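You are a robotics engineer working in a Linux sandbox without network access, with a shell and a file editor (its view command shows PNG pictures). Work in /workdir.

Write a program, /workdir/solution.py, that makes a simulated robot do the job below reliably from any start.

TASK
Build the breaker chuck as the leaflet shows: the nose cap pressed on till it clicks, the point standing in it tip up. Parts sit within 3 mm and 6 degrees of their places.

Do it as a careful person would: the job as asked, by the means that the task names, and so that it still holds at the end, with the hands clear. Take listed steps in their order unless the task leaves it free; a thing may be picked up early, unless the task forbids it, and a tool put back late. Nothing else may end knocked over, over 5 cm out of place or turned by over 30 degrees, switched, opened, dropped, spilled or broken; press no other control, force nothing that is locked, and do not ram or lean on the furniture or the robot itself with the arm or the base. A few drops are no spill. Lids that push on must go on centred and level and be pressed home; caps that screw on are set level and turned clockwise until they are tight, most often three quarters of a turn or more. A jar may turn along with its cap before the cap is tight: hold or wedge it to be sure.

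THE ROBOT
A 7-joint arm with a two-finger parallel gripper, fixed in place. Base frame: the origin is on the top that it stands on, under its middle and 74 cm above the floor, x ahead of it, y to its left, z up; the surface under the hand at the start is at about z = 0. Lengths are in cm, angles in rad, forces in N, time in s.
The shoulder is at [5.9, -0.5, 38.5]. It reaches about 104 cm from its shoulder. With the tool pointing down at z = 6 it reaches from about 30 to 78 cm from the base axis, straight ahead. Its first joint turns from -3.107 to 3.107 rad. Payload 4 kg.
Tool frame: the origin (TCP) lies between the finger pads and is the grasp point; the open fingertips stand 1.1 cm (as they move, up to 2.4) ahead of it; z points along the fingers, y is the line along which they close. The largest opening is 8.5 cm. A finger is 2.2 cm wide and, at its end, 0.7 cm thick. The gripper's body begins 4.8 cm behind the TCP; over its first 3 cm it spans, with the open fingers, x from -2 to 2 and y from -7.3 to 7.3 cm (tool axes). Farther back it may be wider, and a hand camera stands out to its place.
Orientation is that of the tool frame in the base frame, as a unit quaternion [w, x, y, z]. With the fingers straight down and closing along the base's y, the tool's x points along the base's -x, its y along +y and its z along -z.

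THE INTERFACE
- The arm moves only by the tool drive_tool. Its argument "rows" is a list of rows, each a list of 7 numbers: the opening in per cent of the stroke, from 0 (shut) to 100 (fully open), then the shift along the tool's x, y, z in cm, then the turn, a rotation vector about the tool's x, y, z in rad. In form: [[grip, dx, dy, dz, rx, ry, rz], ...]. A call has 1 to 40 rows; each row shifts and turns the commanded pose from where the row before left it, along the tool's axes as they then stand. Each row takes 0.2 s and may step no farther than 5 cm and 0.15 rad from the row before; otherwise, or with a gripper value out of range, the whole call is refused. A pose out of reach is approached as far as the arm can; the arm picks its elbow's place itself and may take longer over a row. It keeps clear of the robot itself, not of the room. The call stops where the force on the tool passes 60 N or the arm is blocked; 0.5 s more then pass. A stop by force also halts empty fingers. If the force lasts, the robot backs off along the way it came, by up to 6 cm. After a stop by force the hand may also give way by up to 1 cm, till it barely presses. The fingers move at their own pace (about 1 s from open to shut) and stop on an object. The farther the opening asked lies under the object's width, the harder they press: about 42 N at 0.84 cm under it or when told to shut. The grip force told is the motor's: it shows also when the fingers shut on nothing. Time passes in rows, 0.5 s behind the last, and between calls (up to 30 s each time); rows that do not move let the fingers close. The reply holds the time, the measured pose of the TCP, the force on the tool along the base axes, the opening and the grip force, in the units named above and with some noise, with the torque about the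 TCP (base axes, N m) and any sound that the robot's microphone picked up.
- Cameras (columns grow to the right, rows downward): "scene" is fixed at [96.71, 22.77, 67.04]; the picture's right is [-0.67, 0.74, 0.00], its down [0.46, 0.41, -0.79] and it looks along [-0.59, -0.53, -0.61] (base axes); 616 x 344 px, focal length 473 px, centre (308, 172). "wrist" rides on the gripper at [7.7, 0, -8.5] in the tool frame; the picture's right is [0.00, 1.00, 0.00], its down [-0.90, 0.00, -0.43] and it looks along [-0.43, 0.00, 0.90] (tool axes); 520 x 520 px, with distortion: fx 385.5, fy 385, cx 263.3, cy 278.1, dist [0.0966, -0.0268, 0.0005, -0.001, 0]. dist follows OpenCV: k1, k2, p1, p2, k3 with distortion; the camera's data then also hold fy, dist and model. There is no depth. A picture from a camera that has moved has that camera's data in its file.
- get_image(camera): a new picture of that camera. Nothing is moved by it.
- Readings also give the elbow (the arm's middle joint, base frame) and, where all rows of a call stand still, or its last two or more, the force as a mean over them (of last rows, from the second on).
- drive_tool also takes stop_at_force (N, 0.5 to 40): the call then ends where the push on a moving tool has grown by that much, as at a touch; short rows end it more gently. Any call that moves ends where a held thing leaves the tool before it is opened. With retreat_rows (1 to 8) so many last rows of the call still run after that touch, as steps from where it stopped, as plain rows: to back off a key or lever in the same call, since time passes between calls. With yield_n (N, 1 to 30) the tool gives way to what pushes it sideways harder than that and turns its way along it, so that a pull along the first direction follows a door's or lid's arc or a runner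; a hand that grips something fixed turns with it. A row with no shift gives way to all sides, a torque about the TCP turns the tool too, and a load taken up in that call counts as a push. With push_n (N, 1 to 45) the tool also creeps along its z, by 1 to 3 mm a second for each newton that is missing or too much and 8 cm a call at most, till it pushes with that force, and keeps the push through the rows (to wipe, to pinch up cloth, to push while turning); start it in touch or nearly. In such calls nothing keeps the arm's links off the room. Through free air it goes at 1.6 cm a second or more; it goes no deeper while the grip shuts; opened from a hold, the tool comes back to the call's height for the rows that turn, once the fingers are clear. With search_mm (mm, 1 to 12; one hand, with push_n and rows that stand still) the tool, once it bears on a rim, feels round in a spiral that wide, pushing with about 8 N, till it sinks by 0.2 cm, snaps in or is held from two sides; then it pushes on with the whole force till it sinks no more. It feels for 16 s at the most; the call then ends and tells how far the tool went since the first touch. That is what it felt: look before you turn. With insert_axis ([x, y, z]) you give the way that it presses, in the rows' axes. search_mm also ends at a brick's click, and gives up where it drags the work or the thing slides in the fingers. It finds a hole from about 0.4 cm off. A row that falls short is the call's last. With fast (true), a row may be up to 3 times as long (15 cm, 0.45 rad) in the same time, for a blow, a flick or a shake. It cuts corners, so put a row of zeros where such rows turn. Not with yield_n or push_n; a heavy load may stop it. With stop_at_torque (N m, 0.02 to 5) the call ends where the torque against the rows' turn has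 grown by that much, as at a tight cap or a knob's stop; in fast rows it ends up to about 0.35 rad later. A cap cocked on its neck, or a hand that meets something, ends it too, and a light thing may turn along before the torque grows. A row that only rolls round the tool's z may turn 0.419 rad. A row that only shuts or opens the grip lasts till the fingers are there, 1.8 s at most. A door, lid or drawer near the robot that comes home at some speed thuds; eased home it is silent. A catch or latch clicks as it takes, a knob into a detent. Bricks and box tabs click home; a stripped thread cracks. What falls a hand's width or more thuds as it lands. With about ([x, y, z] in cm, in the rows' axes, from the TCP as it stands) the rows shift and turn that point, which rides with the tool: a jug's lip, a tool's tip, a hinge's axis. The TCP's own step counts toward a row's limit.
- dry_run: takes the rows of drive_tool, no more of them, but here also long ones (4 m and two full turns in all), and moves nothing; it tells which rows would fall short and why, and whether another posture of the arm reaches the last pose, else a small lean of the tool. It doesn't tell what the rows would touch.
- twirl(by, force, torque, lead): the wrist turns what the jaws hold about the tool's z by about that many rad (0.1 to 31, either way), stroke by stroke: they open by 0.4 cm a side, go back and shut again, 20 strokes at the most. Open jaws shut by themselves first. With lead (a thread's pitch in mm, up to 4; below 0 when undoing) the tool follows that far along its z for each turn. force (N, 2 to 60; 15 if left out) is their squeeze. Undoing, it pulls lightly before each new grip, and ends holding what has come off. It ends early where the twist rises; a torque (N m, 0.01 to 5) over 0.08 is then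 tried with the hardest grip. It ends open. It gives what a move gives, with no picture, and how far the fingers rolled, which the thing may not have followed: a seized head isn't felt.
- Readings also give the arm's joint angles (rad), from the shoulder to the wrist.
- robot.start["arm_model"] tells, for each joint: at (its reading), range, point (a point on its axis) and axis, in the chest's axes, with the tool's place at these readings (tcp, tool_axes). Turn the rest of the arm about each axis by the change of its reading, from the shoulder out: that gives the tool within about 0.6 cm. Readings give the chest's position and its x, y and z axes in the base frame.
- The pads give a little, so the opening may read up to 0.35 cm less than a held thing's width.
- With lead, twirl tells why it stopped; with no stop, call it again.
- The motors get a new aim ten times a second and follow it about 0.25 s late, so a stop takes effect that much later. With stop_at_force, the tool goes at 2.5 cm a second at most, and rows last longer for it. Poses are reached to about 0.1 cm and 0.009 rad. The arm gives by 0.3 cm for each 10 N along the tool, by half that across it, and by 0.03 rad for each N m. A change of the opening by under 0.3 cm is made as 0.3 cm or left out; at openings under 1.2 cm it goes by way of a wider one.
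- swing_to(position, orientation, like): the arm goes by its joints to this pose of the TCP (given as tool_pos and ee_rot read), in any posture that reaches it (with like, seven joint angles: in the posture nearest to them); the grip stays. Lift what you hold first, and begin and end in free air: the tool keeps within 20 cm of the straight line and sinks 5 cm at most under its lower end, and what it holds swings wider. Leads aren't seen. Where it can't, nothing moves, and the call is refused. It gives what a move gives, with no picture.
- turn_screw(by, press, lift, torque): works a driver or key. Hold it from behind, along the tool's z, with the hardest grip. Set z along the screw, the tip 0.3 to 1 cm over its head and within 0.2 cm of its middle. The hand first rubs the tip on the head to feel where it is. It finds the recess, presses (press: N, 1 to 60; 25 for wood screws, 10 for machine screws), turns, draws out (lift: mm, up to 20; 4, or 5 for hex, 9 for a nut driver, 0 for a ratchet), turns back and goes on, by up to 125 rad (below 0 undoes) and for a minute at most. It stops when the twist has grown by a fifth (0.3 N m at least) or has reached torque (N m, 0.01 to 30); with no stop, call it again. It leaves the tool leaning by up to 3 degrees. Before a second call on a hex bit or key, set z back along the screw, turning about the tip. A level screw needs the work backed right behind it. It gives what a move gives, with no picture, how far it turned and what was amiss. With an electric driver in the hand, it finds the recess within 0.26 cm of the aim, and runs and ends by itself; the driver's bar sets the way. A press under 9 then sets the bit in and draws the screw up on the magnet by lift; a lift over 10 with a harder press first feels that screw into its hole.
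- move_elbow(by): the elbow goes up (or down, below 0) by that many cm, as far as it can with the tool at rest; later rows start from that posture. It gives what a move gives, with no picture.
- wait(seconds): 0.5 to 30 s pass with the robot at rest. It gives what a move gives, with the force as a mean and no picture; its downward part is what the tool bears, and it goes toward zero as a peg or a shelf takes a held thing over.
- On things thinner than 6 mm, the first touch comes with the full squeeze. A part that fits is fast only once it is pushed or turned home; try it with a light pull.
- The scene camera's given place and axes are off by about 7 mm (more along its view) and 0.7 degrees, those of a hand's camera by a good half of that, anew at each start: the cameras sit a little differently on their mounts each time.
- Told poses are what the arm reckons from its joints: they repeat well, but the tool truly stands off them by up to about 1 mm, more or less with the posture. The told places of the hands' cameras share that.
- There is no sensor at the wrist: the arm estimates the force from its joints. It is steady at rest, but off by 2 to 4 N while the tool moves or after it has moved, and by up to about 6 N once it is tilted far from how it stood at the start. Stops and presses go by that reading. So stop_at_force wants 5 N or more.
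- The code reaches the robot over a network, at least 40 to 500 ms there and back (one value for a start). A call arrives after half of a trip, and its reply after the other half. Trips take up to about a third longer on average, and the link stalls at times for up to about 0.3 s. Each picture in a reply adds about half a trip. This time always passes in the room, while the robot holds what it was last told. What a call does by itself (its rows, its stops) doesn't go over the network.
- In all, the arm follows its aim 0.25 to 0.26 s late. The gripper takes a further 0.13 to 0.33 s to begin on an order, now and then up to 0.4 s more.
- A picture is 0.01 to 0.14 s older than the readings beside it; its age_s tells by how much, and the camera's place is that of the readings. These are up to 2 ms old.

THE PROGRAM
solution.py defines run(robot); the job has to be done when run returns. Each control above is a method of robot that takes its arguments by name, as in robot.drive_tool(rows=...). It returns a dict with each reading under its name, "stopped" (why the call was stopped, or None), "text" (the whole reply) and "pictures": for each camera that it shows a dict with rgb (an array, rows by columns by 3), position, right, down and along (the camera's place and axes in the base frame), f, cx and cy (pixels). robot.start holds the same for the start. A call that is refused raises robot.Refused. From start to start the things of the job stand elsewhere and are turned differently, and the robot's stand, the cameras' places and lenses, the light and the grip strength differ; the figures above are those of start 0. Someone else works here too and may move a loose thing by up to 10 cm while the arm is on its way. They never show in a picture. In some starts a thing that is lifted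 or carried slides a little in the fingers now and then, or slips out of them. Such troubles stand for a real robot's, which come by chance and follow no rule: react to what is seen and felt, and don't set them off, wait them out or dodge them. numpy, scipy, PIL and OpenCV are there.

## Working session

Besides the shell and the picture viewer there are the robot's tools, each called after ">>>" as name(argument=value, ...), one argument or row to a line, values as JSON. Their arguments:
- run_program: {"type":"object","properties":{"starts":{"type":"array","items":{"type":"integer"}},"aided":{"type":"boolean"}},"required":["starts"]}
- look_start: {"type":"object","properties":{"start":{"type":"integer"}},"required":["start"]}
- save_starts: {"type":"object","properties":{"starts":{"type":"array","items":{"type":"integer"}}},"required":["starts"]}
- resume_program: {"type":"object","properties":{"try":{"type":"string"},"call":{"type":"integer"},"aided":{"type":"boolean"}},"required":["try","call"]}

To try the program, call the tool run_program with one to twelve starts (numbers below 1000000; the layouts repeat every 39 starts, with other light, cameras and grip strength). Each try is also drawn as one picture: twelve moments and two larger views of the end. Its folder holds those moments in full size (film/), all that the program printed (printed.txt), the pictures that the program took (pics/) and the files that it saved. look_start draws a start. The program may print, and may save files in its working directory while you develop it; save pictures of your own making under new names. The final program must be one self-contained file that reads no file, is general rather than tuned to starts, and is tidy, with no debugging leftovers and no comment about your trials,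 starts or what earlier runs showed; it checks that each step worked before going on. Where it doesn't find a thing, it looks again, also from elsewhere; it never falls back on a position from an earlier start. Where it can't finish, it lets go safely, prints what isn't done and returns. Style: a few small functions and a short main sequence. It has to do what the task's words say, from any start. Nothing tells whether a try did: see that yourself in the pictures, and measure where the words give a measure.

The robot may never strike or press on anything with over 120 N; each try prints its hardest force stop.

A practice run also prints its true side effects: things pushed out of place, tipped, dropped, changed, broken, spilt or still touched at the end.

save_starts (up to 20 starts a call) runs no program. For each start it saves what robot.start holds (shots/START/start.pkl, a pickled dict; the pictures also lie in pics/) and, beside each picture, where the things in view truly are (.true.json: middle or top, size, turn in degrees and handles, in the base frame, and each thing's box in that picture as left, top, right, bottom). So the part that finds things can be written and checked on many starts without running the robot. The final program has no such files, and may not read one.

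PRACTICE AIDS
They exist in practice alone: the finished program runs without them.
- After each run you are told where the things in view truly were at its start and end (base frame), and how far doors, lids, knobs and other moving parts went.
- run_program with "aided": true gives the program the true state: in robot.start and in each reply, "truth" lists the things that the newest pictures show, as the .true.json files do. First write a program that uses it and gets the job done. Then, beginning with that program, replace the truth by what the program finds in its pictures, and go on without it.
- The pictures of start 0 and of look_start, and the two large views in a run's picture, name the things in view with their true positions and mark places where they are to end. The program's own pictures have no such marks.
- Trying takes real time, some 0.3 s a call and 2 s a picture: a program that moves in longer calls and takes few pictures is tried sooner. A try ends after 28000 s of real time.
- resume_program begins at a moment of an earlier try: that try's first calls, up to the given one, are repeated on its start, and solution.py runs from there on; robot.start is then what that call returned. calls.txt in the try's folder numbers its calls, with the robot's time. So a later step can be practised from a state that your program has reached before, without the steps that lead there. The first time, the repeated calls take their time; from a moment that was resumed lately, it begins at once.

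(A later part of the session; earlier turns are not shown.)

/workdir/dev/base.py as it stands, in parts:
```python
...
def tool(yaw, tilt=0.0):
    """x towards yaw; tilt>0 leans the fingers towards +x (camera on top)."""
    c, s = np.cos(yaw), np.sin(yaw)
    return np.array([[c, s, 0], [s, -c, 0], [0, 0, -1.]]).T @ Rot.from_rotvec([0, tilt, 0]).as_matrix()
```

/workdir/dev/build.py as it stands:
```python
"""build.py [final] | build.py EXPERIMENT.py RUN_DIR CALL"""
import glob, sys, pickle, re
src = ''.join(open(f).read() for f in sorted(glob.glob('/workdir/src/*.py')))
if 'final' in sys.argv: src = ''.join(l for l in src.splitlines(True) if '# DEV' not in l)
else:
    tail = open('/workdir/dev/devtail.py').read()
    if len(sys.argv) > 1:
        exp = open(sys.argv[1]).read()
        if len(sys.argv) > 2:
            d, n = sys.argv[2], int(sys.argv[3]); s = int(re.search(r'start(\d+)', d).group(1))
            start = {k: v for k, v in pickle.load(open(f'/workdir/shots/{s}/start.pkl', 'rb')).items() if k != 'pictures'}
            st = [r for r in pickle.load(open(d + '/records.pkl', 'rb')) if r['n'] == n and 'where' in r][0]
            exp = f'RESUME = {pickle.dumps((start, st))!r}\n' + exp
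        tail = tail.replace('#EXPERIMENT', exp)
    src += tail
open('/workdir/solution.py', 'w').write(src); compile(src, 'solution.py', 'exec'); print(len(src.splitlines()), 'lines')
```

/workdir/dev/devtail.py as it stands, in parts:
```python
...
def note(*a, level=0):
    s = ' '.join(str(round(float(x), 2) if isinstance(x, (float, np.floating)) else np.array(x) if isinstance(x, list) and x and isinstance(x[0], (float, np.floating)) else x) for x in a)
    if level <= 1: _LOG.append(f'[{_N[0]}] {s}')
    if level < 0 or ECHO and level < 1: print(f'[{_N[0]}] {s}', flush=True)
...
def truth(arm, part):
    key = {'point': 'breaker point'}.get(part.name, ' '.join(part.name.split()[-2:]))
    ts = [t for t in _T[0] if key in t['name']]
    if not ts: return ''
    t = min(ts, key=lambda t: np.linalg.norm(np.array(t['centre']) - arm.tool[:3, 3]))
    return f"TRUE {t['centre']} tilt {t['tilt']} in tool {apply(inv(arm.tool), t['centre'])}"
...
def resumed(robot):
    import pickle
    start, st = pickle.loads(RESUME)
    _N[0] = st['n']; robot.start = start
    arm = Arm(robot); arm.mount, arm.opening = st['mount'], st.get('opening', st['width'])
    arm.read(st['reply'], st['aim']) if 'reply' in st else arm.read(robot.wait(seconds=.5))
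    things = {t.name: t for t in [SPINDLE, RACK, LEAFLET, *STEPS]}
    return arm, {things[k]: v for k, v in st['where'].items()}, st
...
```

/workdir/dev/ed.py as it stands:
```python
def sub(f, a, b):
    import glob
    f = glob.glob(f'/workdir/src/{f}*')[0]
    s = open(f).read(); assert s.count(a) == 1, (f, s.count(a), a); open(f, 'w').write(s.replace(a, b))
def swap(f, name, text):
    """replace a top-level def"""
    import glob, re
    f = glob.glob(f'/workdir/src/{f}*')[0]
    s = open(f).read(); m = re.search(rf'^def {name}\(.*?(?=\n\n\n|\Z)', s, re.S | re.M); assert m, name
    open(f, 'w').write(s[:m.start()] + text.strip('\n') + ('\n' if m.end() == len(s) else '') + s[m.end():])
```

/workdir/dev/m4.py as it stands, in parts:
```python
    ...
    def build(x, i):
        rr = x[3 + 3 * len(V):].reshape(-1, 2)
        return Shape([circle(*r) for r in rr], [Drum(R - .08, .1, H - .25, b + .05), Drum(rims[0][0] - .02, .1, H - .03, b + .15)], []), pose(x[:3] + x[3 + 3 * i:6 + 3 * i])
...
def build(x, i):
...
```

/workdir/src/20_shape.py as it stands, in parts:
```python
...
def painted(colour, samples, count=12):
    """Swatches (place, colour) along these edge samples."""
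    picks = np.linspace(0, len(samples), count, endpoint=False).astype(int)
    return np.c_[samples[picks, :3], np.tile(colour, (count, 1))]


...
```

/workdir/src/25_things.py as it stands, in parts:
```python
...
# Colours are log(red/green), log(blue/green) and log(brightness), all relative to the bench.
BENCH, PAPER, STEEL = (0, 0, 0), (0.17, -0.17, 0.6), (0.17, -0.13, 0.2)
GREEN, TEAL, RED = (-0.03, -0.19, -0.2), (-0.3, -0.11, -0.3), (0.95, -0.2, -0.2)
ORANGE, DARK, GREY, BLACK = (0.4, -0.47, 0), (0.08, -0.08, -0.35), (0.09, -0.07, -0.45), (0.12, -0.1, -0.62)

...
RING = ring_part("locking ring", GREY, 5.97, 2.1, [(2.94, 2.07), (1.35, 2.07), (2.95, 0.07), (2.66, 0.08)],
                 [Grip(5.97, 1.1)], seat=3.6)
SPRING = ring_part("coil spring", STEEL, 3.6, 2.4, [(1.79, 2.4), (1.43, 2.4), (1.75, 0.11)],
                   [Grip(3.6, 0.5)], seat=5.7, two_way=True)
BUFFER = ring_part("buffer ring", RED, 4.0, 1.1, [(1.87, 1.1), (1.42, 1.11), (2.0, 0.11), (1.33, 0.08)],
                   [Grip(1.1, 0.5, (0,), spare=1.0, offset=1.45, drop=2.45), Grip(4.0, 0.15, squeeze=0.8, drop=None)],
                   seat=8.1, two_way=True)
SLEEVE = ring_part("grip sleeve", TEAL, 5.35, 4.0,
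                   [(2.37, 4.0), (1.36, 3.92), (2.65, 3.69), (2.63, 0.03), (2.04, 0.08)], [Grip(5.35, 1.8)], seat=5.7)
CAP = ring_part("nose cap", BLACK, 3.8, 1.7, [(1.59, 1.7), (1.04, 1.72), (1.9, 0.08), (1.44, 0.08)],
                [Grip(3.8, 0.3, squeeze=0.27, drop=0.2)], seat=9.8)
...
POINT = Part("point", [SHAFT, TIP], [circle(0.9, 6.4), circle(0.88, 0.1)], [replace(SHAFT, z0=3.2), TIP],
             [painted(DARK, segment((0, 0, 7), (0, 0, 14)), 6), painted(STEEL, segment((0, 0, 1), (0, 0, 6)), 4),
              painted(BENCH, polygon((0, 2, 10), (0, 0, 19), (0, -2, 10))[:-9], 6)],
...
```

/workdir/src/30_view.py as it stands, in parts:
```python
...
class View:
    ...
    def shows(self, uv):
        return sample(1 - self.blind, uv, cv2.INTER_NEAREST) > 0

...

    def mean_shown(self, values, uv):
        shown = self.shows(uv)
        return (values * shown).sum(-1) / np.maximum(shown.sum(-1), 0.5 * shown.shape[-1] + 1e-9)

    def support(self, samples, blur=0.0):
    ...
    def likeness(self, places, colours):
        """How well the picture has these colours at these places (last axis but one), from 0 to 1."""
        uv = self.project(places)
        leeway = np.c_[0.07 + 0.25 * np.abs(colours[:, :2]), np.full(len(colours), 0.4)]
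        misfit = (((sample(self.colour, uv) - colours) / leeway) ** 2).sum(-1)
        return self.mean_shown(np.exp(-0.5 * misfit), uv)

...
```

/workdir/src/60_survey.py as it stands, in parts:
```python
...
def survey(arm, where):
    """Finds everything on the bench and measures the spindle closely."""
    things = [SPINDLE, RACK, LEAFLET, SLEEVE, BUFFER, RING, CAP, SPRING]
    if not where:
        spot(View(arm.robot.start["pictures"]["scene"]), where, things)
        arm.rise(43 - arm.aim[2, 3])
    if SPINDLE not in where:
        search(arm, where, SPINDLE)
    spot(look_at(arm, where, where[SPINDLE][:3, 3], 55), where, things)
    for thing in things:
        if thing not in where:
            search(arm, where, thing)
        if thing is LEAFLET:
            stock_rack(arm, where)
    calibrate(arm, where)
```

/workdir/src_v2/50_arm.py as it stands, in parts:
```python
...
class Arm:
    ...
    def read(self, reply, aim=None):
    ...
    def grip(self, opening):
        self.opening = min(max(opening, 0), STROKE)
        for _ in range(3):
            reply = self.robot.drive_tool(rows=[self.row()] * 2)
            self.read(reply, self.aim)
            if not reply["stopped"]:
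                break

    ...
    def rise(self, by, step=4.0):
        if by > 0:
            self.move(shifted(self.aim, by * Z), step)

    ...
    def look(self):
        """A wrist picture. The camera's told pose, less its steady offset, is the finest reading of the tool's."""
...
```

```bash
cd /workdir && python - <<'E'
exec(open('/workdir/dev/ed.py').read())
sub('25', '''BENCH, PAPER, STEEL = (0, 0, 0), (0.17, -0.17, 0.6), (0.17, -0.13, 0.2)
GREEN, TEAL, RED = (-0.03, -0.19, -0.2), (-0.3, -0.11, -0.3), (0.95, -0.2, -0.2)
ORANGE, DARK, GREY, BLACK = (0.4, -0.47, 0), (0.08, -0.08, -0.35), (0.09, -0.07, -0.45), (0.12, -0.1, -0.62)''',
'''BENCH, PAPER, STEEL = (0.01, -0.01, -0.07), (0.16, -0.16, 0.65), (0.16, -0.13, 0.25)
GREEN, TEAL, RED = (-0.05, -0.19, -0.18), (-0.28, -0.12, -0.2), (1.05, -0.23, -0.22)
ORANGE, GREY, BLACK = (0.38, -0.46, 0.12), (0.08, -0.07, -0.3), (0.14, -0.11, -0.57)''')
sub('25', 'painted(DARK', 'painted(GREY')
sub('30', '''    def mean_shown(self, values, uv):
        shown = self.shows(uv)
        return (values * shown).sum(-1) / np.maximum(shown.sum(-1), 0.5 * shown.shape[-1] + 1e-9)
''', '''    def mean_shown(self, values, uv, filler=0.0):
        """The mean of the values whose pixels show; if under half do, the filler makes up that half."""
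        shown = self.shows(uv)
        lack = np.maximum(0.5 * shown.shape[-1] - shown.sum(-1), 1e-9)
        return ((values * shown).sum(-1) + filler * lack) / (shown.sum(-1) + lack)
''')
sub('30', 'return self.mean_shown(np.exp(-0.5 * misfit), uv)', 'return self.mean_shown(np.exp(-0.5 * misfit), uv, 0.3)')
E
python dev/s11.py rival | cut -c1-60
```

```text
buffer ring  close 17 merit [0.74 0.8  0.9 ] colour [ 1.09 -
buffer ring  over  16 merit [0.89 0.93 0.94] colour [ 1.03 -
buffer ring  scene 17 merit [0.62 0.8  0.87] colour [ 0.97 -
coil spring  close 19 merit [0.56 0.77 0.83] colour [ 0.17 -
coil spring  over  18 merit [0.68 0.79 0.83] colour [ 0.14 -
coil spring  scene 15 merit [0.58 0.63 0.7 ] colour [ 0.17 -
grip sleeve  close 16 merit [0.61 0.67 0.71] colour [-0.27 -
grip sleeve  over  14 merit [0.54 0.72 0.78] colour [-0.32 -
grip sleeve  scene 19 merit [0.61 0.72 0.78] colour [-0.29 -
leaflet      scene 19 merit [0.62 0.78 0.88] colour [ 0.16 -
locking ring close 19 merit [0.67 0.72 0.77] colour [ 0.07 -
locking ring over  15 merit [0.68 0.75 0.79] colour [ 0.07 -
locking ring scene 19 merit [0.65 0.78 0.81] colour [ 0.12 -
nose cap     close 15 merit [0.76 0.81 0.84] colour [ 0.15 -
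nose cap     over  15 merit [0.69 0.86 0.89] colour [ 0.14 -
nose cap     scene 18 merit [0.55 0.74 0.81] colour [ 0.11 -
rack         over  18 merit [0.82 0.85 0.86] colour [ 0.38 -
rack         scene 17 merit [0.66 0.78 0.83] colour [ 0.37 -
spindle      over  18 merit [0.76 0.79 0.8 ] colour [-0.04 -
spindle      scene 17 merit [0.53 0.55 0.57] colour [-0.07 -
('buffer ring', 'coil spring') [0.23 0.25 0.27]
('buffer ring', 'grip sleeve') [0.14 0.17 0.18]
('buffer ring', 'locking ring') [0.14 0.17 0.2 ]
('buffer ring', 'nose cap') [0.2  0.24 0.3 ]
('coil spring', 'buffer ring') [0.25 0.33 0.38]
('coil spring', 'grip sleeve') [0.15 0.17 0.26]
('coil spring', 'locking ring') [0.32 0.37 0.46]
('coil spring', 'nose cap') [0.35 0.4  0.41]
('grip sleeve', 'buffer ring') [0.17 0.2  0.21]
('grip sleeve', 'coil spring') [0.17 0.21 0.25]
('grip sleeve', 'locking ring') [0.22 0.27 0.31]
('grip sleeve', 'nose cap') [0.19 0.23 0.26]
('locking ring', 'buffer ring') [0.37 0.41 0.52]
('locking ring', 'coil spring') [0.45 0.5  0.59]
('locking ring', 'grip sleeve') [0.27 0.32 0.39]
('locking ring', 'nose cap') [0.42 0.52 0.54]
('nose cap', 'buffer ring') [0.38 0.46 0.49]
('nose cap', 'coil spring') [0.55 0.64 0.69]
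('nose cap', 'grip sleeve') [0.18 0.25 0.31]
('nose cap', 'locking ring') [0.43 0.55 0.62]
```

```bash
cd /workdir && python - <<'E'
exec(open('/workdir/dev/ed.py').read())
sub('60', 'SLEEVE, BUFFER, RING, CAP, SPRING]', 'BUFFER, SLEEVE, SPRING, RING, CAP]')
s = open('dev/build.py').read()
s = s.replace("if r['n'] == n and 'where' in r][0]", "if r['n'] <= n and r['kind'] == 'state'][-1]\n            if st['n'] != n: st = dict(st, n=n); st.pop('reply')")
open('dev/build.py', 'w').write(s)
E
cat > dev/x3.py <<'E'
def run(robot):
    global ECHO; ECHO = True
    arm, where, st = resumed(robot)
    arm.opening = 0.1
    def tell(s): arm.look(); note(s, arm.tool[:3, 3], arm.width, arm.reply['ft_force'], truth(arm, BUFFER))
    tell('before')
    for o in (1.85, 2.3, 2.7, 3.1):
        arm.grip(o); tell(o)
    arm.rise(2, .7); tell('up')
E
python dev/build.py dev/x3.py runs/015_start25 149
```

```text
1370 lines
```

>>> resume_program(
  try="015_start25",
  call=149,
  aided=true,
)

```text
start 25: the program ran to its end; ended at 324 s after 12 calls; force stops 0; side effects: none; picture: runs/016_start25/film.png
truly, at the start (base frame, cm): locking roller middle [63.8, 34.7, 3.4], turned -126.0 degrees; locking roller middle [61.4, 31.3, 3.4], turned -126.0 degrees; locking ring middle [51.7, -18.5, 1.1], turned 120.0 degrees; coil spring middle [39.4, 3.8, 1.2], turned -20.0 degrees; buffer ring middle [39.6, 28.2, 0.6], turned -40.0 degrees; grip sleeve middle [42.2, -10.7, 2.0], turned -30.0 degrees; short breaker point middle [66.5, 38.4, 8.4], turned -126.0 degrees; rubber nose cap middle [52.8, 32.7, 0.9], turned -67.0 degrees; chuck leaflet middle [75.0, 8.8, 13.3], turned -110.0 degrees
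truly, at the end (base frame, cm): locking ring middle [49.6, 21.9, 4.7], turned 160.0 degrees; coil spring middle [49.6, 21.8, 6.9], turned 49.0 degrees; buffer ring middle [49.5, 21.8, 8.7], turned -29.0 degrees; grip sleeve middle [42.2, -10.7, 2.0], turned -30.0 degrees; short breaker point middle [66.5, 38.4, 8.4], turned -126.0 degrees; rubber nose cap middle [52.8, 32.7, 0.9], turned -67.0 degrees; chuck leaflet middle [75.0, 8.8, 13.3], turned -110.0 degrees
[151] before [49.78 20.48 13.4 ] 1.12 [-2.8  0.1  4.2] TRUE [49.6, 21.8, 11.1] tilt 1 in tool [ 0.03 -1.38  2.27]
[153] 1.85 [49.82 20.49 13.41] 1.84 [-1.4 -0.6  2.3] TRUE [49.5, 21.8, 8.7] tilt 0 in tool [-0.12 -1.44  4.68]
[155] 2.3 [49.8  20.47 13.42] 2.36 [-1.4 -0.5  2.3] TRUE [49.5, 21.8, 8.7] tilt 0 in tool [-0.1  -1.46  4.69]
[157] 2.7 [49.79 20.47 13.42] 2.75 [-1.4 -0.7  2.3] TRUE [49.5, 21.8, 8.7] tilt 0 in tool [-0.09 -1.46  4.68]
[159] 3.1 [49.78 20.46 13.41] 3.15 [-1.3 -0.4  2.3] TRUE [49.5, 21.8, 8.7] tilt 0 in tool [-0.08 -1.47  4.68]
[161] up [49.81 20.46 15.44] 3.15 [ 1.1  0.1 -0.4] TRUE [49.5, 21.8, 8.7] tilt 0 in tool [-0.11 -1.52  6.71]
calls 161 cpu 1
```

```bash
cd /workdir && cat > dev/x3.py <<'E'
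def run(robot):
    global ECHO; ECHO = True
    arm, where, st = resumed(robot)
    arm.opening = 1.85
    def tell(s): arm.look(); note(s, arm.tool[:3, 3], arm.width, arm.reply['ft_force'], truth(arm, BUFFER))
    tell('before')
    for o in (2.3, 2.7, 3.1):
        arm.grip(o); tell(o)
    arm.rise(2, .7); tell('up')
E
python dev/build.py dev/x3.py runs/015_start25 150
```

```text
1370 lines
```

>>> resume_program(
  try="015_start25",
  call=150,
  aided=true,
)

```text
start 25: the program ran to its end; ended at 323 s after 10 calls; force stops 0; side effects: none; picture: runs/017_start25/film.png
truly, at the start (base frame, cm): locking roller middle [63.8, 34.7, 3.4], turned -126.0 degrees; locking roller middle [61.4, 31.3, 3.4], turned -126.0 degrees; locking ring middle [51.7, -18.5, 1.1], turned 120.0 degrees; coil spring middle [39.4, 3.8, 1.2], turned -20.0 degrees; buffer ring middle [39.6, 28.2, 0.6], turned -40.0 degrees; grip sleeve middle [42.2, -10.7, 2.0], turned -30.0 degrees; short breaker point middle [66.5, 38.4, 8.4], turned -126.0 degrees; rubber nose cap middle [52.8, 32.7, 0.9], turned -67.0 degrees; chuck leaflet middle [75.0, 8.8, 13.3], turned -110.0 degrees
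truly, at the end (base frame, cm): locking ring middle [49.6, 21.9, 4.7], turned 160.0 degrees; coil spring middle [49.6, 21.8, 6.9], turned 49.0 degrees; buffer ring middle [49.6, 21.8, 8.7], turned -34.0 degrees; grip sleeve middle [42.2, -10.7, 2.0], turned -30.0 degrees; short breaker point middle [66.5, 38.4, 8.4], turned -126.0 degrees; rubber nose cap middle [52.8, 32.7, 0.9], turned -67.0 degrees; chuck leaflet middle [75.0, 8.8, 13.3], turned -110.0 degrees
[152] before [49.79 20.43 13.38] 1.84 [-0.6 -2.3  2.2] TRUE [49.6, 21.9, 11.1] tilt 4 in tool [ 0.04 -1.53  2.24]
[154] 2.3 [49.81 20.47 13.39] 2.36 [ 0.1 -0.2  2.6] TRUE [49.6, 21.8, 8.7] tilt 0 in tool [-0.   -1.45  4.66]
[156] 2.7 [49.8  20.46 13.38] 2.75 [ 0.1 -0.2  2.5] TRUE [49.6, 21.8, 8.7] tilt 0 in tool [ 0.01 -1.46  4.65]
[158] 3.1 [49.8  20.46 13.37] 3.15 [ 0.1 -0.2  2.5] TRUE [49.6, 21.8, 8.7] tilt 0 in tool [ 0.01 -1.46  4.64]
[160] up [49.82 20.48 15.45] 3.15 [ 0.  -0.3 -1. ] TRUE [49.6, 21.8, 8.7] tilt 0 in tool [-0.03 -1.49  6.72]
calls 160 cpu 1
```

```bash
cd /workdir && for d in runs/014_* runs/015_*; do grep -B4 "SETBACK.*slipped\|SETBACK.*where it should" $d/log.txt | grep -v "STOP\|^--" | cut -c1-150 | sed "s/^/${d:5} /"; done; sed -n '200,207p' runs/015_start9/calls.txt; grep -h SLID runs/015_*/log.txt | cut -c1-200
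```

```text
014_start1 [51] in hand [-0.19  0.02 -0.04] 0.09 [-0.07 -0.01 -0.2 ] -1.84 [0.58 0.57] w 1.2 19.8 TRUE [25.3, 30.6, 11.4] tilt 0 in tool [-0.17 -0.05  2.78] 
014_start1 [51] travel [40.32 28.85 17.67] cost 0.07 lifts 0.0 0.0 2 q [0.85 0.54 0.   2.12 0.83 0.3  1.68]
014_start1 [52] HEARD thud
014_start1 [52] SETBACK the second locking roller slipped in the fingers TRUE [31.1, 26.3, 0.6] tilt 90 in tool [ 2.82  0.95 12.62]
014_start20 [22] rack [39.97 25.61 -0.  ] 0.85 part 0.54
014_start20 [22] plan first locking roller [44.28 26.27  2.  ] lean 0.0 cost 2.98 tilt 15.0 yaw 23.67
014_start20 [26] gripped 1.22 18.1 off [ 0.06 -0.    0.05]
014_start20 [27] SETBACK the first locking roller slipped in the fingers TRUE [44.5, 26.2, 3.4] tilt 0 in tool [0.12 0.14 4.61]
014_start4 [68] plan locking ring [ 77.15 -26.18  -0.  ] lean 0.0 cost 1.01 tilt 12.0 yaw -15.0
014_start4 [72] between [0.07 0.   0.13] 0.73 TRUE [77.2, -26.2, 1.1] tilt 0 in tool [-0.17  0.    2.03]
014_start4 [73] gripped 5.93 40.0 off [-0.02  0.04  0.03]
014_start4 [75] SETBACK the locking ring slipped in the fingers TRUE [77.8, -24.0, 1.1] tilt 0 in tool [-1.7  -2.25  9.86]
014_start6 [70] plan locking ring [ 43.31 -31.86  -0.  ] lean 0.0 cost 1.27 tilt 12.0 yaw -105.0
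014_start6 [74] between [ 0.12 -0.03  0.18] 0.77 TRUE [43.3, -32.0, 1.1] tilt 0 in tool [-0.07 -0.08  2.08]
014_start6 [75] gripped 5.96 35.3 off [-0.07 -0.01 -0.01]
014_start6 [77] SETBACK the locking ring slipped in the fingers TRUE [42.4, -31.6, 1.1] tilt 0 in tool [-1.93  0.94  9.91]
015_start1 [51] in hand [-0.11  0.   -0.02] -0.04 [0.62 0.64] w 1.2 20.3 TRUE [25.3, 30.5, 11.5] tilt 0 in tool [-0.24  0.06  2.76] 
015_start1 [51] travel [40.27 28.84 17.65] cost 0.06 lifts 0.0 0.0 2 q [0.85 0.54 0.   2.12 0.82 0.3  1.69]
015_start1 [52] HEARD thud
015_start1 [52] SETBACK the second locking roller slipped in the fingers TRUE [34.0, 27.3, 0.6] tilt 90 in tool [ 3.36 -1.08 13.01]
015_start35 [182] plan nose cap [16.62 17.09 -0.  ] lean 0.0 cost 4.56 tilt 52.0 yaw 135.0
015_start35 [186] between [-0.13  0.01  0.23] 0.69 TRUE [16.6, 17.0, 0.9] tilt 0 in tool [-0.82 -0.07  1.72]
015_start35 [187] gripped 3.6 2.4 off [ 0.04 -0.   -0.02]
015_start35 [189] SETBACK the nose cap slipped in the fingers TRUE [16.7, 16.8, 0.9] tilt 0 in tool [-7.2  -0.14  6.51]
015_start9 [52] in hand [-0.   -0.   -0.01] -0.09 [0.61 0.61] w 1.19 32.5 TRUE [25.3, 25.6, 11.4] tilt 1 in tool [-0.47 -0.04  2.73] 
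015_start9 [52] travel [40.38 23.93 17.61] cost 0.01 lifts 0.0 0.0 2 q [0.7  0.5  0.   2.16 0.48 0.29 2.15]
015_start9 [53] HEARD thud
015_start9 [53] SETBACK the second locking roller slipped in the fingers TRUE [33.3, 23.5, 0.6] tilt 90 in tool [ 2.01  1.02 13.59]
015_start9 [204] in hand [-0.11  0.    0.03] 0.44 [0.76 0.76 0.76] w 5.35 37.2 TRUE [81.0, 35.0, 9.8] tilt 0 in tool [-0.49 -0.04  2.12] 
015_start9 [204] travel [44.91 24.3  19.19] cost 0.25 lifts 0.0 0.15 3 q [ 0.33  0.76  0.    1.57 -0.38  1.09  2.4 ]
015_start9 [206] HEARD thud
015_start9 [206] SETBACK the grip sleeve slipped in the fingers TRUE [82.4, 28.8, 2.9] tilt 85 in tool [-26.58  24.66  15.78]
200 380.4 s get_image
201 382.1 s drive_tool
202 383.9 s drive_tool
203 385.1 s drive_tool
204 385.1 s get_image
205 389.6 s swing_to
206 392.9 s swing_to
207 393.0 s get_image
[268] in hand [ 0.01 -0.02 -0.27] -0.33 [0.74 0.88] w 1.8 19.3 TRUE [20.8, 29.9, 16.4] tilt 0 in tool [-0.52  0.03  3.88] SLID
[128] in hand [ 0.26  0.12 -0.08] 3.7 [0.5  0.6  0.74] w 1.12 24.7 TRUE [61.6, 25.7, 8.7] tilt 6 in tool [-0.02 -1.48  2.25] SLID
[163] in hand [-0.01 -0.   -0.35] 0.5 [0.41 0.7  0.7 ] w 5.33 30.8 TRUE [49.4, 24.6, 13.2] tilt 0 in tool [-0.34  0.01  2.41] SLID
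[190] in hand [ 0.09  0.05 -2.24] 0.03 [0.05 0.23 0.11] w 3.53 0.0 TRUE [16.7, 16.8, 0.9] tilt 0 in tool [-7.18 -0.1   6.55] SLID
[89] in hand [-0.18  0.01  0.06] -14.93 [0.41 0.44 0.85] w 5.92 21.1 TRUE [54.5, 34.5, 12.8] tilt 16 in tool [-0.48 -0.07  2.  ] SLID
```

```bash
cd /workdir && ls && wc -l src/*.py && cat src/10_head.py src/20_shape.py src/25_things.py
```

```text
dev
pics
runs
shots
solution.py
src
src_v1
src_v2
start0
view
   72 src/10_head.py
  111 src/20_shape.py
  110 src/25_things.py
  121 src/30_view.py
  157 src/35_find.py
  112 src/40_hand.py
  127 src/50_arm.py
  155 src/60_survey.py
  350 src/70_job.py
 1315 total
"""Builds the breaker chuck: rollers, locking ring, spring, buffer ring, sleeve, nose cap, point.

Lengths are in cm. A pose is a 4x4 matrix; a part's origin is the middle of its foot, z up its axis.
"""
from collections import namedtuple
from contextlib import suppress
from copy import copy
from dataclasses import dataclass, field, replace
from functools import cached_property
from itertools import product

import cv2
import numpy as np
from scipy.optimize import least_squares
from scipy.spatial import ConvexHull
from scipy.spatial.transform import Rotation


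# ---------------------------------------------------------------- geometry

X, Y, Z = np.eye(3)
DEG = np.pi / 180


def unit(v):
    return v / (np.linalg.norm(v, axis=-1, keepdims=True) + 1e-12)


def wrap(angle):
    return (angle + np.pi) % (2 * np.pi) - np.pi


def pose(place=(0, 0, 0), turn=(0, 0, 0)):
    """The pose with this origin and this rotation vector or matrix."""
    T = np.eye(4)
    turn = np.array(turn, float)
    T[:3, :3], T[:3, 3] = turn if turn.ndim == 2 else cv2.Rodrigues(turn)[0], place
    return T


def inv(T):
    return pose(-T[:3, 3] @ T[:3, :3], T[:3, :3].T)


def apply(T, points):
    return np.asarray(points, float) @ T[:3, :3].T + T[:3, 3]


def shifted(T, by):
    return pose(T[:3, 3] + by, T[:3, :3])


def turn_between(A, B):
    """The rotation vector from A to B, in A's axes."""
    return Rotation.from_matrix(A[:3, :3].T @ B[:3, :3]).as_rotvec()


def heading(v):
    return np.arctan2(v[1], v[0])


def level(angle):
    return np.array([np.cos(angle), np.sin(angle), 0])


def apart(A, B):
    return np.linalg.norm(A[:3, 3] - B[:3, 3])


def lean(T):
    """The angle between a pose's z axis and the vertical."""
    return np.arccos(np.clip(T[2, 2], -1, 1))


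# ---------------------------------------------------------------- shapes

def circle(r, z, x=0.0, y=0.0):
    """Edge samples (place, direction) of a level circle."""
    a = np.linspace(0, 2 * np.pi, int(12 + 12 * r), endpoint=False)
    return np.c_[x + r * np.cos(a), y + r * np.sin(a), z + 0 * a, -np.sin(a), np.cos(a), 0 * a]


def segment(a, b):
    a, b = np.array(a, float), np.array(b, float)
    n = int(3 + 1.6 * np.linalg.norm(b - a))
    return np.c_[np.linspace(a, b, n + 2)[1:-1], np.tile(unit(b - a), (n, 1))]


def polygon(*corners):
    return np.vstack([segment(corners[i - 1], c) for i, c in enumerate(corners)])


def rectangle(x, y, z):
    return polygon((x, y, z), (-x, y, z), (-x, -y, z), (x, -y, z))


def painted(colour, samples, count=12):
    """Swatches (place, colour) along these edge samples."""
    picks = np.linspace(0, len(samples), count, endpoint=False).astype(int)
    return np.c_[samples[picks, :3], np.tile(colour, (count, 1))]


def outside(*gaps):
    """Signed distance from a solid, given the gaps to its sides."""
    gaps = np.array(gaps)
    return np.linalg.norm(np.maximum(gaps, 0), axis=0) + np.minimum(gaps.max(0), 0)


@dataclass
class Drum:
    """An upright cylinder or cone, maybe with a bore."""
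    r: float
    z0: float
    z1: float
    bore: float = -9.0
    x: float = 0.0
    y: float = 0.0
    taper: float = 0.0      # loss of radius for each cm of height

    def radius(self, z):
        return self.r - self.taper * (z - self.z0)

    def distance(self, P):
        r, z = np.hypot(P[..., 0] - self.x, P[..., 1] - self.y), P[..., 2]
        return outside(np.maximum(r - self.radius(z), self.bore - r), self.z0 - z, z - self.z1)

    def corners(self):
        return np.vstack([circle(self.radius(z), z, self.x, self.y)[:, :3] for z in (self.z0, self.z1)])

    def flanks(self, eye):
        """The lines that bound it as seen from the eye: two, or none from nearly end on."""
        foot = np.array([self.x, self.y, 0])
        cosine = self.radius(eye[2]) / (np.hypot(*(eye - foot)[:2]) + 1e-9)
        if abs(cosine) > 0.85:
            return []
        sides = [level(heading(eye - foot) + s * np.arccos(cosine)) for s in (1, -1)]
        return [segment(*(foot + z * Z + self.radius(z) * side for z in (self.z0, self.z1))) for side in sides]


class Hull:
    """The convex solid with these corners."""

    def __init__(self, points):
        self.points = np.array(list(points), float)
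        self.sides = np.unique(ConvexHull(self.points).equations.round(6), axis=0)

    def distance(self, P):
        return outside(*np.moveaxis(P @ self.sides[:, :3].T + self.sides[:, 3], -1, 0))

    def corners(self):
        return self.points


def block(x, y, z):
    return Hull(product((-x, x), (-y, y), (0, z)))


@dataclass(eq=False)
class Shape:
    """Solids, their sharp edges, round walls whose outline shows, and swatches of colour."""
    name: str
    solids: list
    edges: list = field(default_factory=list)
    walls: list = field(default_factory=list)
    swatches: list = field(default_factory=list)
    yaw_span: float = 0.0       # half the turn about the vertical after which it looks the same
    rests: tuple = (np.eye(4),)     # how it may rest on the bench, the likeliest way first

    @cached_property
    def size(self):
        return np.linalg.norm(np.ptp(np.vstack([s.corners() for s in self.solids]), axis=0)) / 2

    def distance(self, P):
        return np.min([s.distance(P) for s in self.solids], axis=0)

    def hides(self, eye, P):
        steps = np.r_[0.12:1:0.12, 1:14:0.3][:, None, None]
        return (self.distance(P + steps * unit(eye - P)) < -0.03).any(0)

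    def outline(self, eye):
        """The edge samples that show from the eye."""
        samples = np.vstack(self.edges + [line for wall in self.walls for line in wall.flanks(eye)])
        return samples[~self.hides(eye, samples[:, :3])]


# ---------------------------------------------------------------- the things

# Colours are log(red/green), log(blue/green) and log(brightness), all relative to the bench.
BENCH, PAPER, STEEL = (0.01, -0.01, -0.07), (0.16, -0.16, 0.65), (0.16, -0.13, 0.25)
GREEN, TEAL, RED = (-0.05, -0.19, -0.18), (-0.28, -0.12, -0.2), (1.05, -0.23, -0.22)
ORANGE, GREY, BLACK = (0.38, -0.46, 0.12), (0.08, -0.07, -0.3), (0.14, -0.11, -0.57)

TUBE_TOP, POCKET_X = 11.0, 2.0

SPINDLE = Shape(
    "spindle", [block(5.44, 5.44, 1.05), block(3.8, 3.8, 2.2), Drum(2.9, 0, 3.6), Drum(1.3, 0, TUBE_TOP)],
    [rectangle(5.44, 5.44, 1.05), rectangle(3.8, 3.8, 2.2), circle(2.9, 3.6), circle(0.96, TUBE_TOP)]
    + [circle(0.655, 3.6, s * POCKET_X) for s in (1, -1)]
    + [circle(0.51, 2.48, x, y) for x, y in product((3.05, -3.05), repeat=2)]
    + [circle(0.33, 1.1, c, c) for c in (4.75, -4.75)],
    [Drum(1.29, 4.6, 9.6)],
    [painted(GREEN, rectangle(4.8, 4.8, 1.05), 16), painted(STEEL, circle(2.9, 3), 8)], np.pi / 2)

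RACK = Shape("rack", [block(6.72, 2.18, 3.02)], [rectangle(6.72, 2.18, 3.02), rectangle(6.72, 2.18, 0)], [],
             [painted(ORANGE, rectangle(5.8, 1.4, 3.02), 16)], np.pi / 2)


def leaflet_frame(inset):
    corners = [(s * (21.1 - inset), 15.2 + t * (15.2 - inset)) for s, t in ((1, 1), (-1, 1), (-1, -1), (1, -1))]
    return polygon(*((x, -9.6 + 0.49 * up, 0.2 + 0.872 * up) for x, up in corners))


LEAFLET = Shape(
    "leaflet", [Hull((x, y, z) for x in (-21.1, 21.1) for y, z in ((-9.7, 0), (5.3, 26.7), (9.7, 0)))],
    [leaflet_frame(0)], [],
    [painted(PAPER, leaflet_frame(2), 24), painted(BENCH, segment((-21, -13, 0), (21, -13, 0)), 8)], np.pi)

STAND = Shape("robot's stand", [Hull(product((-10, 12), (-13.5, 21.5), (0, 10))), Drum(9, 0, 10),
                                Drum(5.5, 0, 42, x=6), Drum(3.5, 0, 120, x=-5.5, y=17.5)])
UNSEEN = Shape("room not yet seen", [block(200, 200, 27)])


@dataclass
class Grip:
    """A way to hold a part, told as if it stood upright."""
    width: float                # between the finger pads
    low: float                  # how far over its foot the fingertips end
    tilts: tuple = (12, 0, 24, 36, 44, 52, 60, -12, -24, -36)      # of the tool in degrees, the best first
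    squeeze: float = 1.0        # how far under the width the fingers are told to shut
    spare: float = 2.0          # how far over the width they open
    offset: float = 0.0         # of the TCP from the part's axis, along the line of closing
    bite: float = 2.0           # how far past the axis the pads may reach
    drop: float | None = 0.0    # how far over its seat it is let go; None if the grip only serves to carry


@dataclass(eq=False, kw_only=True)
class Part(Shape):
    width: float
    height: float
    grips: list                 # for when it stands, the best first
    side_grips: list            # for when it lies
    seat: float                 # height of its foot when it is in place
    entry: float = TUBE_TOP     # height of the rim that its foot has to pass
    two_way: bool = False       # both ends are alike
    in_rack: tuple = ()         # the place of its foot in the rack

    def __post_init__(self):
        self.flip = pose(self.height * Z, np.pi * X)
        lying = pose(self.width / 2 * Z, np.pi / 2 * Y) @ pose(-self.height / 2 * Z)
        if self.height > self.width:
            self.rests = [lying, np.eye(4)]
        else:
            self.rests = [np.eye(4), lying] + [self.flip] * (not self.two_way)
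        beside = [segment((0, y, 0), (0, y, self.height / 2)) for y in np.array([1, -1]) * (self.width / 2 + 1.2)]
        self.swatches.append(painted(BENCH, np.vstack(beside), 4))


def ring_part(name, colour, width, height, rims, grips, **handling):
    """A ring; its rims (radius, height) begin with the outer and the inner one of its top face."""
    r, top, bore = width / 2, rims[0][0], min(rim[0] for rim in rims)
    solids = [Drum(r - 0.05, 0.1, height - 0.3, bore + 0.05), Drum(top, 0.1, height - 0.03, bore + 0.12)]
    return Part(name, solids, [circle(*rim) for rim in rims], [Drum(r - 0.02, 0.2, height - 0.4)],
                [painted(colour, circle((top + rims[1][0]) / 2, height - 0.2), 10)], width=width, height=height,
                grips=grips, side_grips=[replace(grips[-1], tilts=(44, 52, 60, -36, 90))], **handling)


ROLLERS = [Part(name, [Drum(0.6, 0.15, 2.65), Drum(0.47, 0, 2.8)],
                [circle(0.45, 2.8), circle(0.6, 2.65), circle(0.6, 0.15)], [Drum(0.6, 0.2, 2.6)],
                [painted(STEEL, segment((0, 0, 0), (0, 0, 2.8)), 7)], width=1.2, height=2.8,
                grips=[Grip(1.2, 1.25, (-15, -12, -20, -25, -30, -35), bite=0.5)],
                side_grips=[Grip(1.2, 0.7, (-35, -45, 45, 55, -60, -90, 90), spare=1.2, bite=0.5, drop=0.55)],
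                seat=2.4, entry=3.6, two_way=True, in_rack=(x, 0, 2))
           for name, x in (("first locking roller", 4.36), ("second locking roller", 0.21))]
RING = ring_part("locking ring", GREY, 5.97, 2.1, [(2.94, 2.07), (1.35, 2.07), (2.95, 0.07), (2.66, 0.08)],
                 [Grip(5.97, 1.1)], seat=3.6)
SPRING = ring_part("coil spring", STEEL, 3.6, 2.4, [(1.79, 2.4), (1.43, 2.4), (1.75, 0.11)],
                   [Grip(3.6, 0.5)], seat=5.7, two_way=True)
BUFFER = ring_part("buffer ring", RED, 4.0, 1.1, [(1.87, 1.1), (1.42, 1.11), (2.0, 0.11), (1.33, 0.08)],
                   [Grip(1.1, 0.5, (0,), spare=1.0, offset=1.45, drop=2.45), Grip(4.0, 0.15, squeeze=0.8, drop=None)],
                   seat=8.1, two_way=True)
SLEEVE = ring_part("grip sleeve", TEAL, 5.35, 4.0,
                   [(2.37, 4.0), (1.36, 3.92), (2.65, 3.69), (2.63, 0.03), (2.04, 0.08)], [Grip(5.35, 1.8)], seat=5.7)
CAP = ring_part("nose cap", BLACK, 3.8, 1.7, [(1.59, 1.7), (1.04, 1.72), (1.9, 0.08), (1.44, 0.08)],
                [Grip(3.8, 0.3, squeeze=0.27, drop=0.2)], seat=9.8)
SHAFT, TIP = Drum(0.89, 0.1, 11.2), Drum(0.89, 11.2, 15.9, taper=0.17)
POINT = Part("point", [SHAFT, TIP], [circle(0.9, 6.4), circle(0.88, 0.1)], [replace(SHAFT, z0=3.2), TIP],
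             [painted(GREY, segment((0, 0, 7), (0, 0, 14)), 6), painted(STEEL, segment((0, 0, 1), (0, 0, 6)), 4),
              painted(BENCH, polygon((0, 2, 10), (0, 0, 19), (0, -2, 10))[:-9], 6)],
             width=1.8, height=16.0, grips=[Grip(1.8, 9.3)],
             side_grips=[Grip(1.8, 5.85, (-35, -45, 45, 55, 65, -60, -90, 90), spare=1.4, bite=0.78, drop=0.6)],
             seat=6.0, entry=11.5, in_rack=(-4.35, 0, 0.4))

STEPS = [*ROLLERS, RING, SPRING, BUFFER, SLEEVE, CAP, POINT]
```

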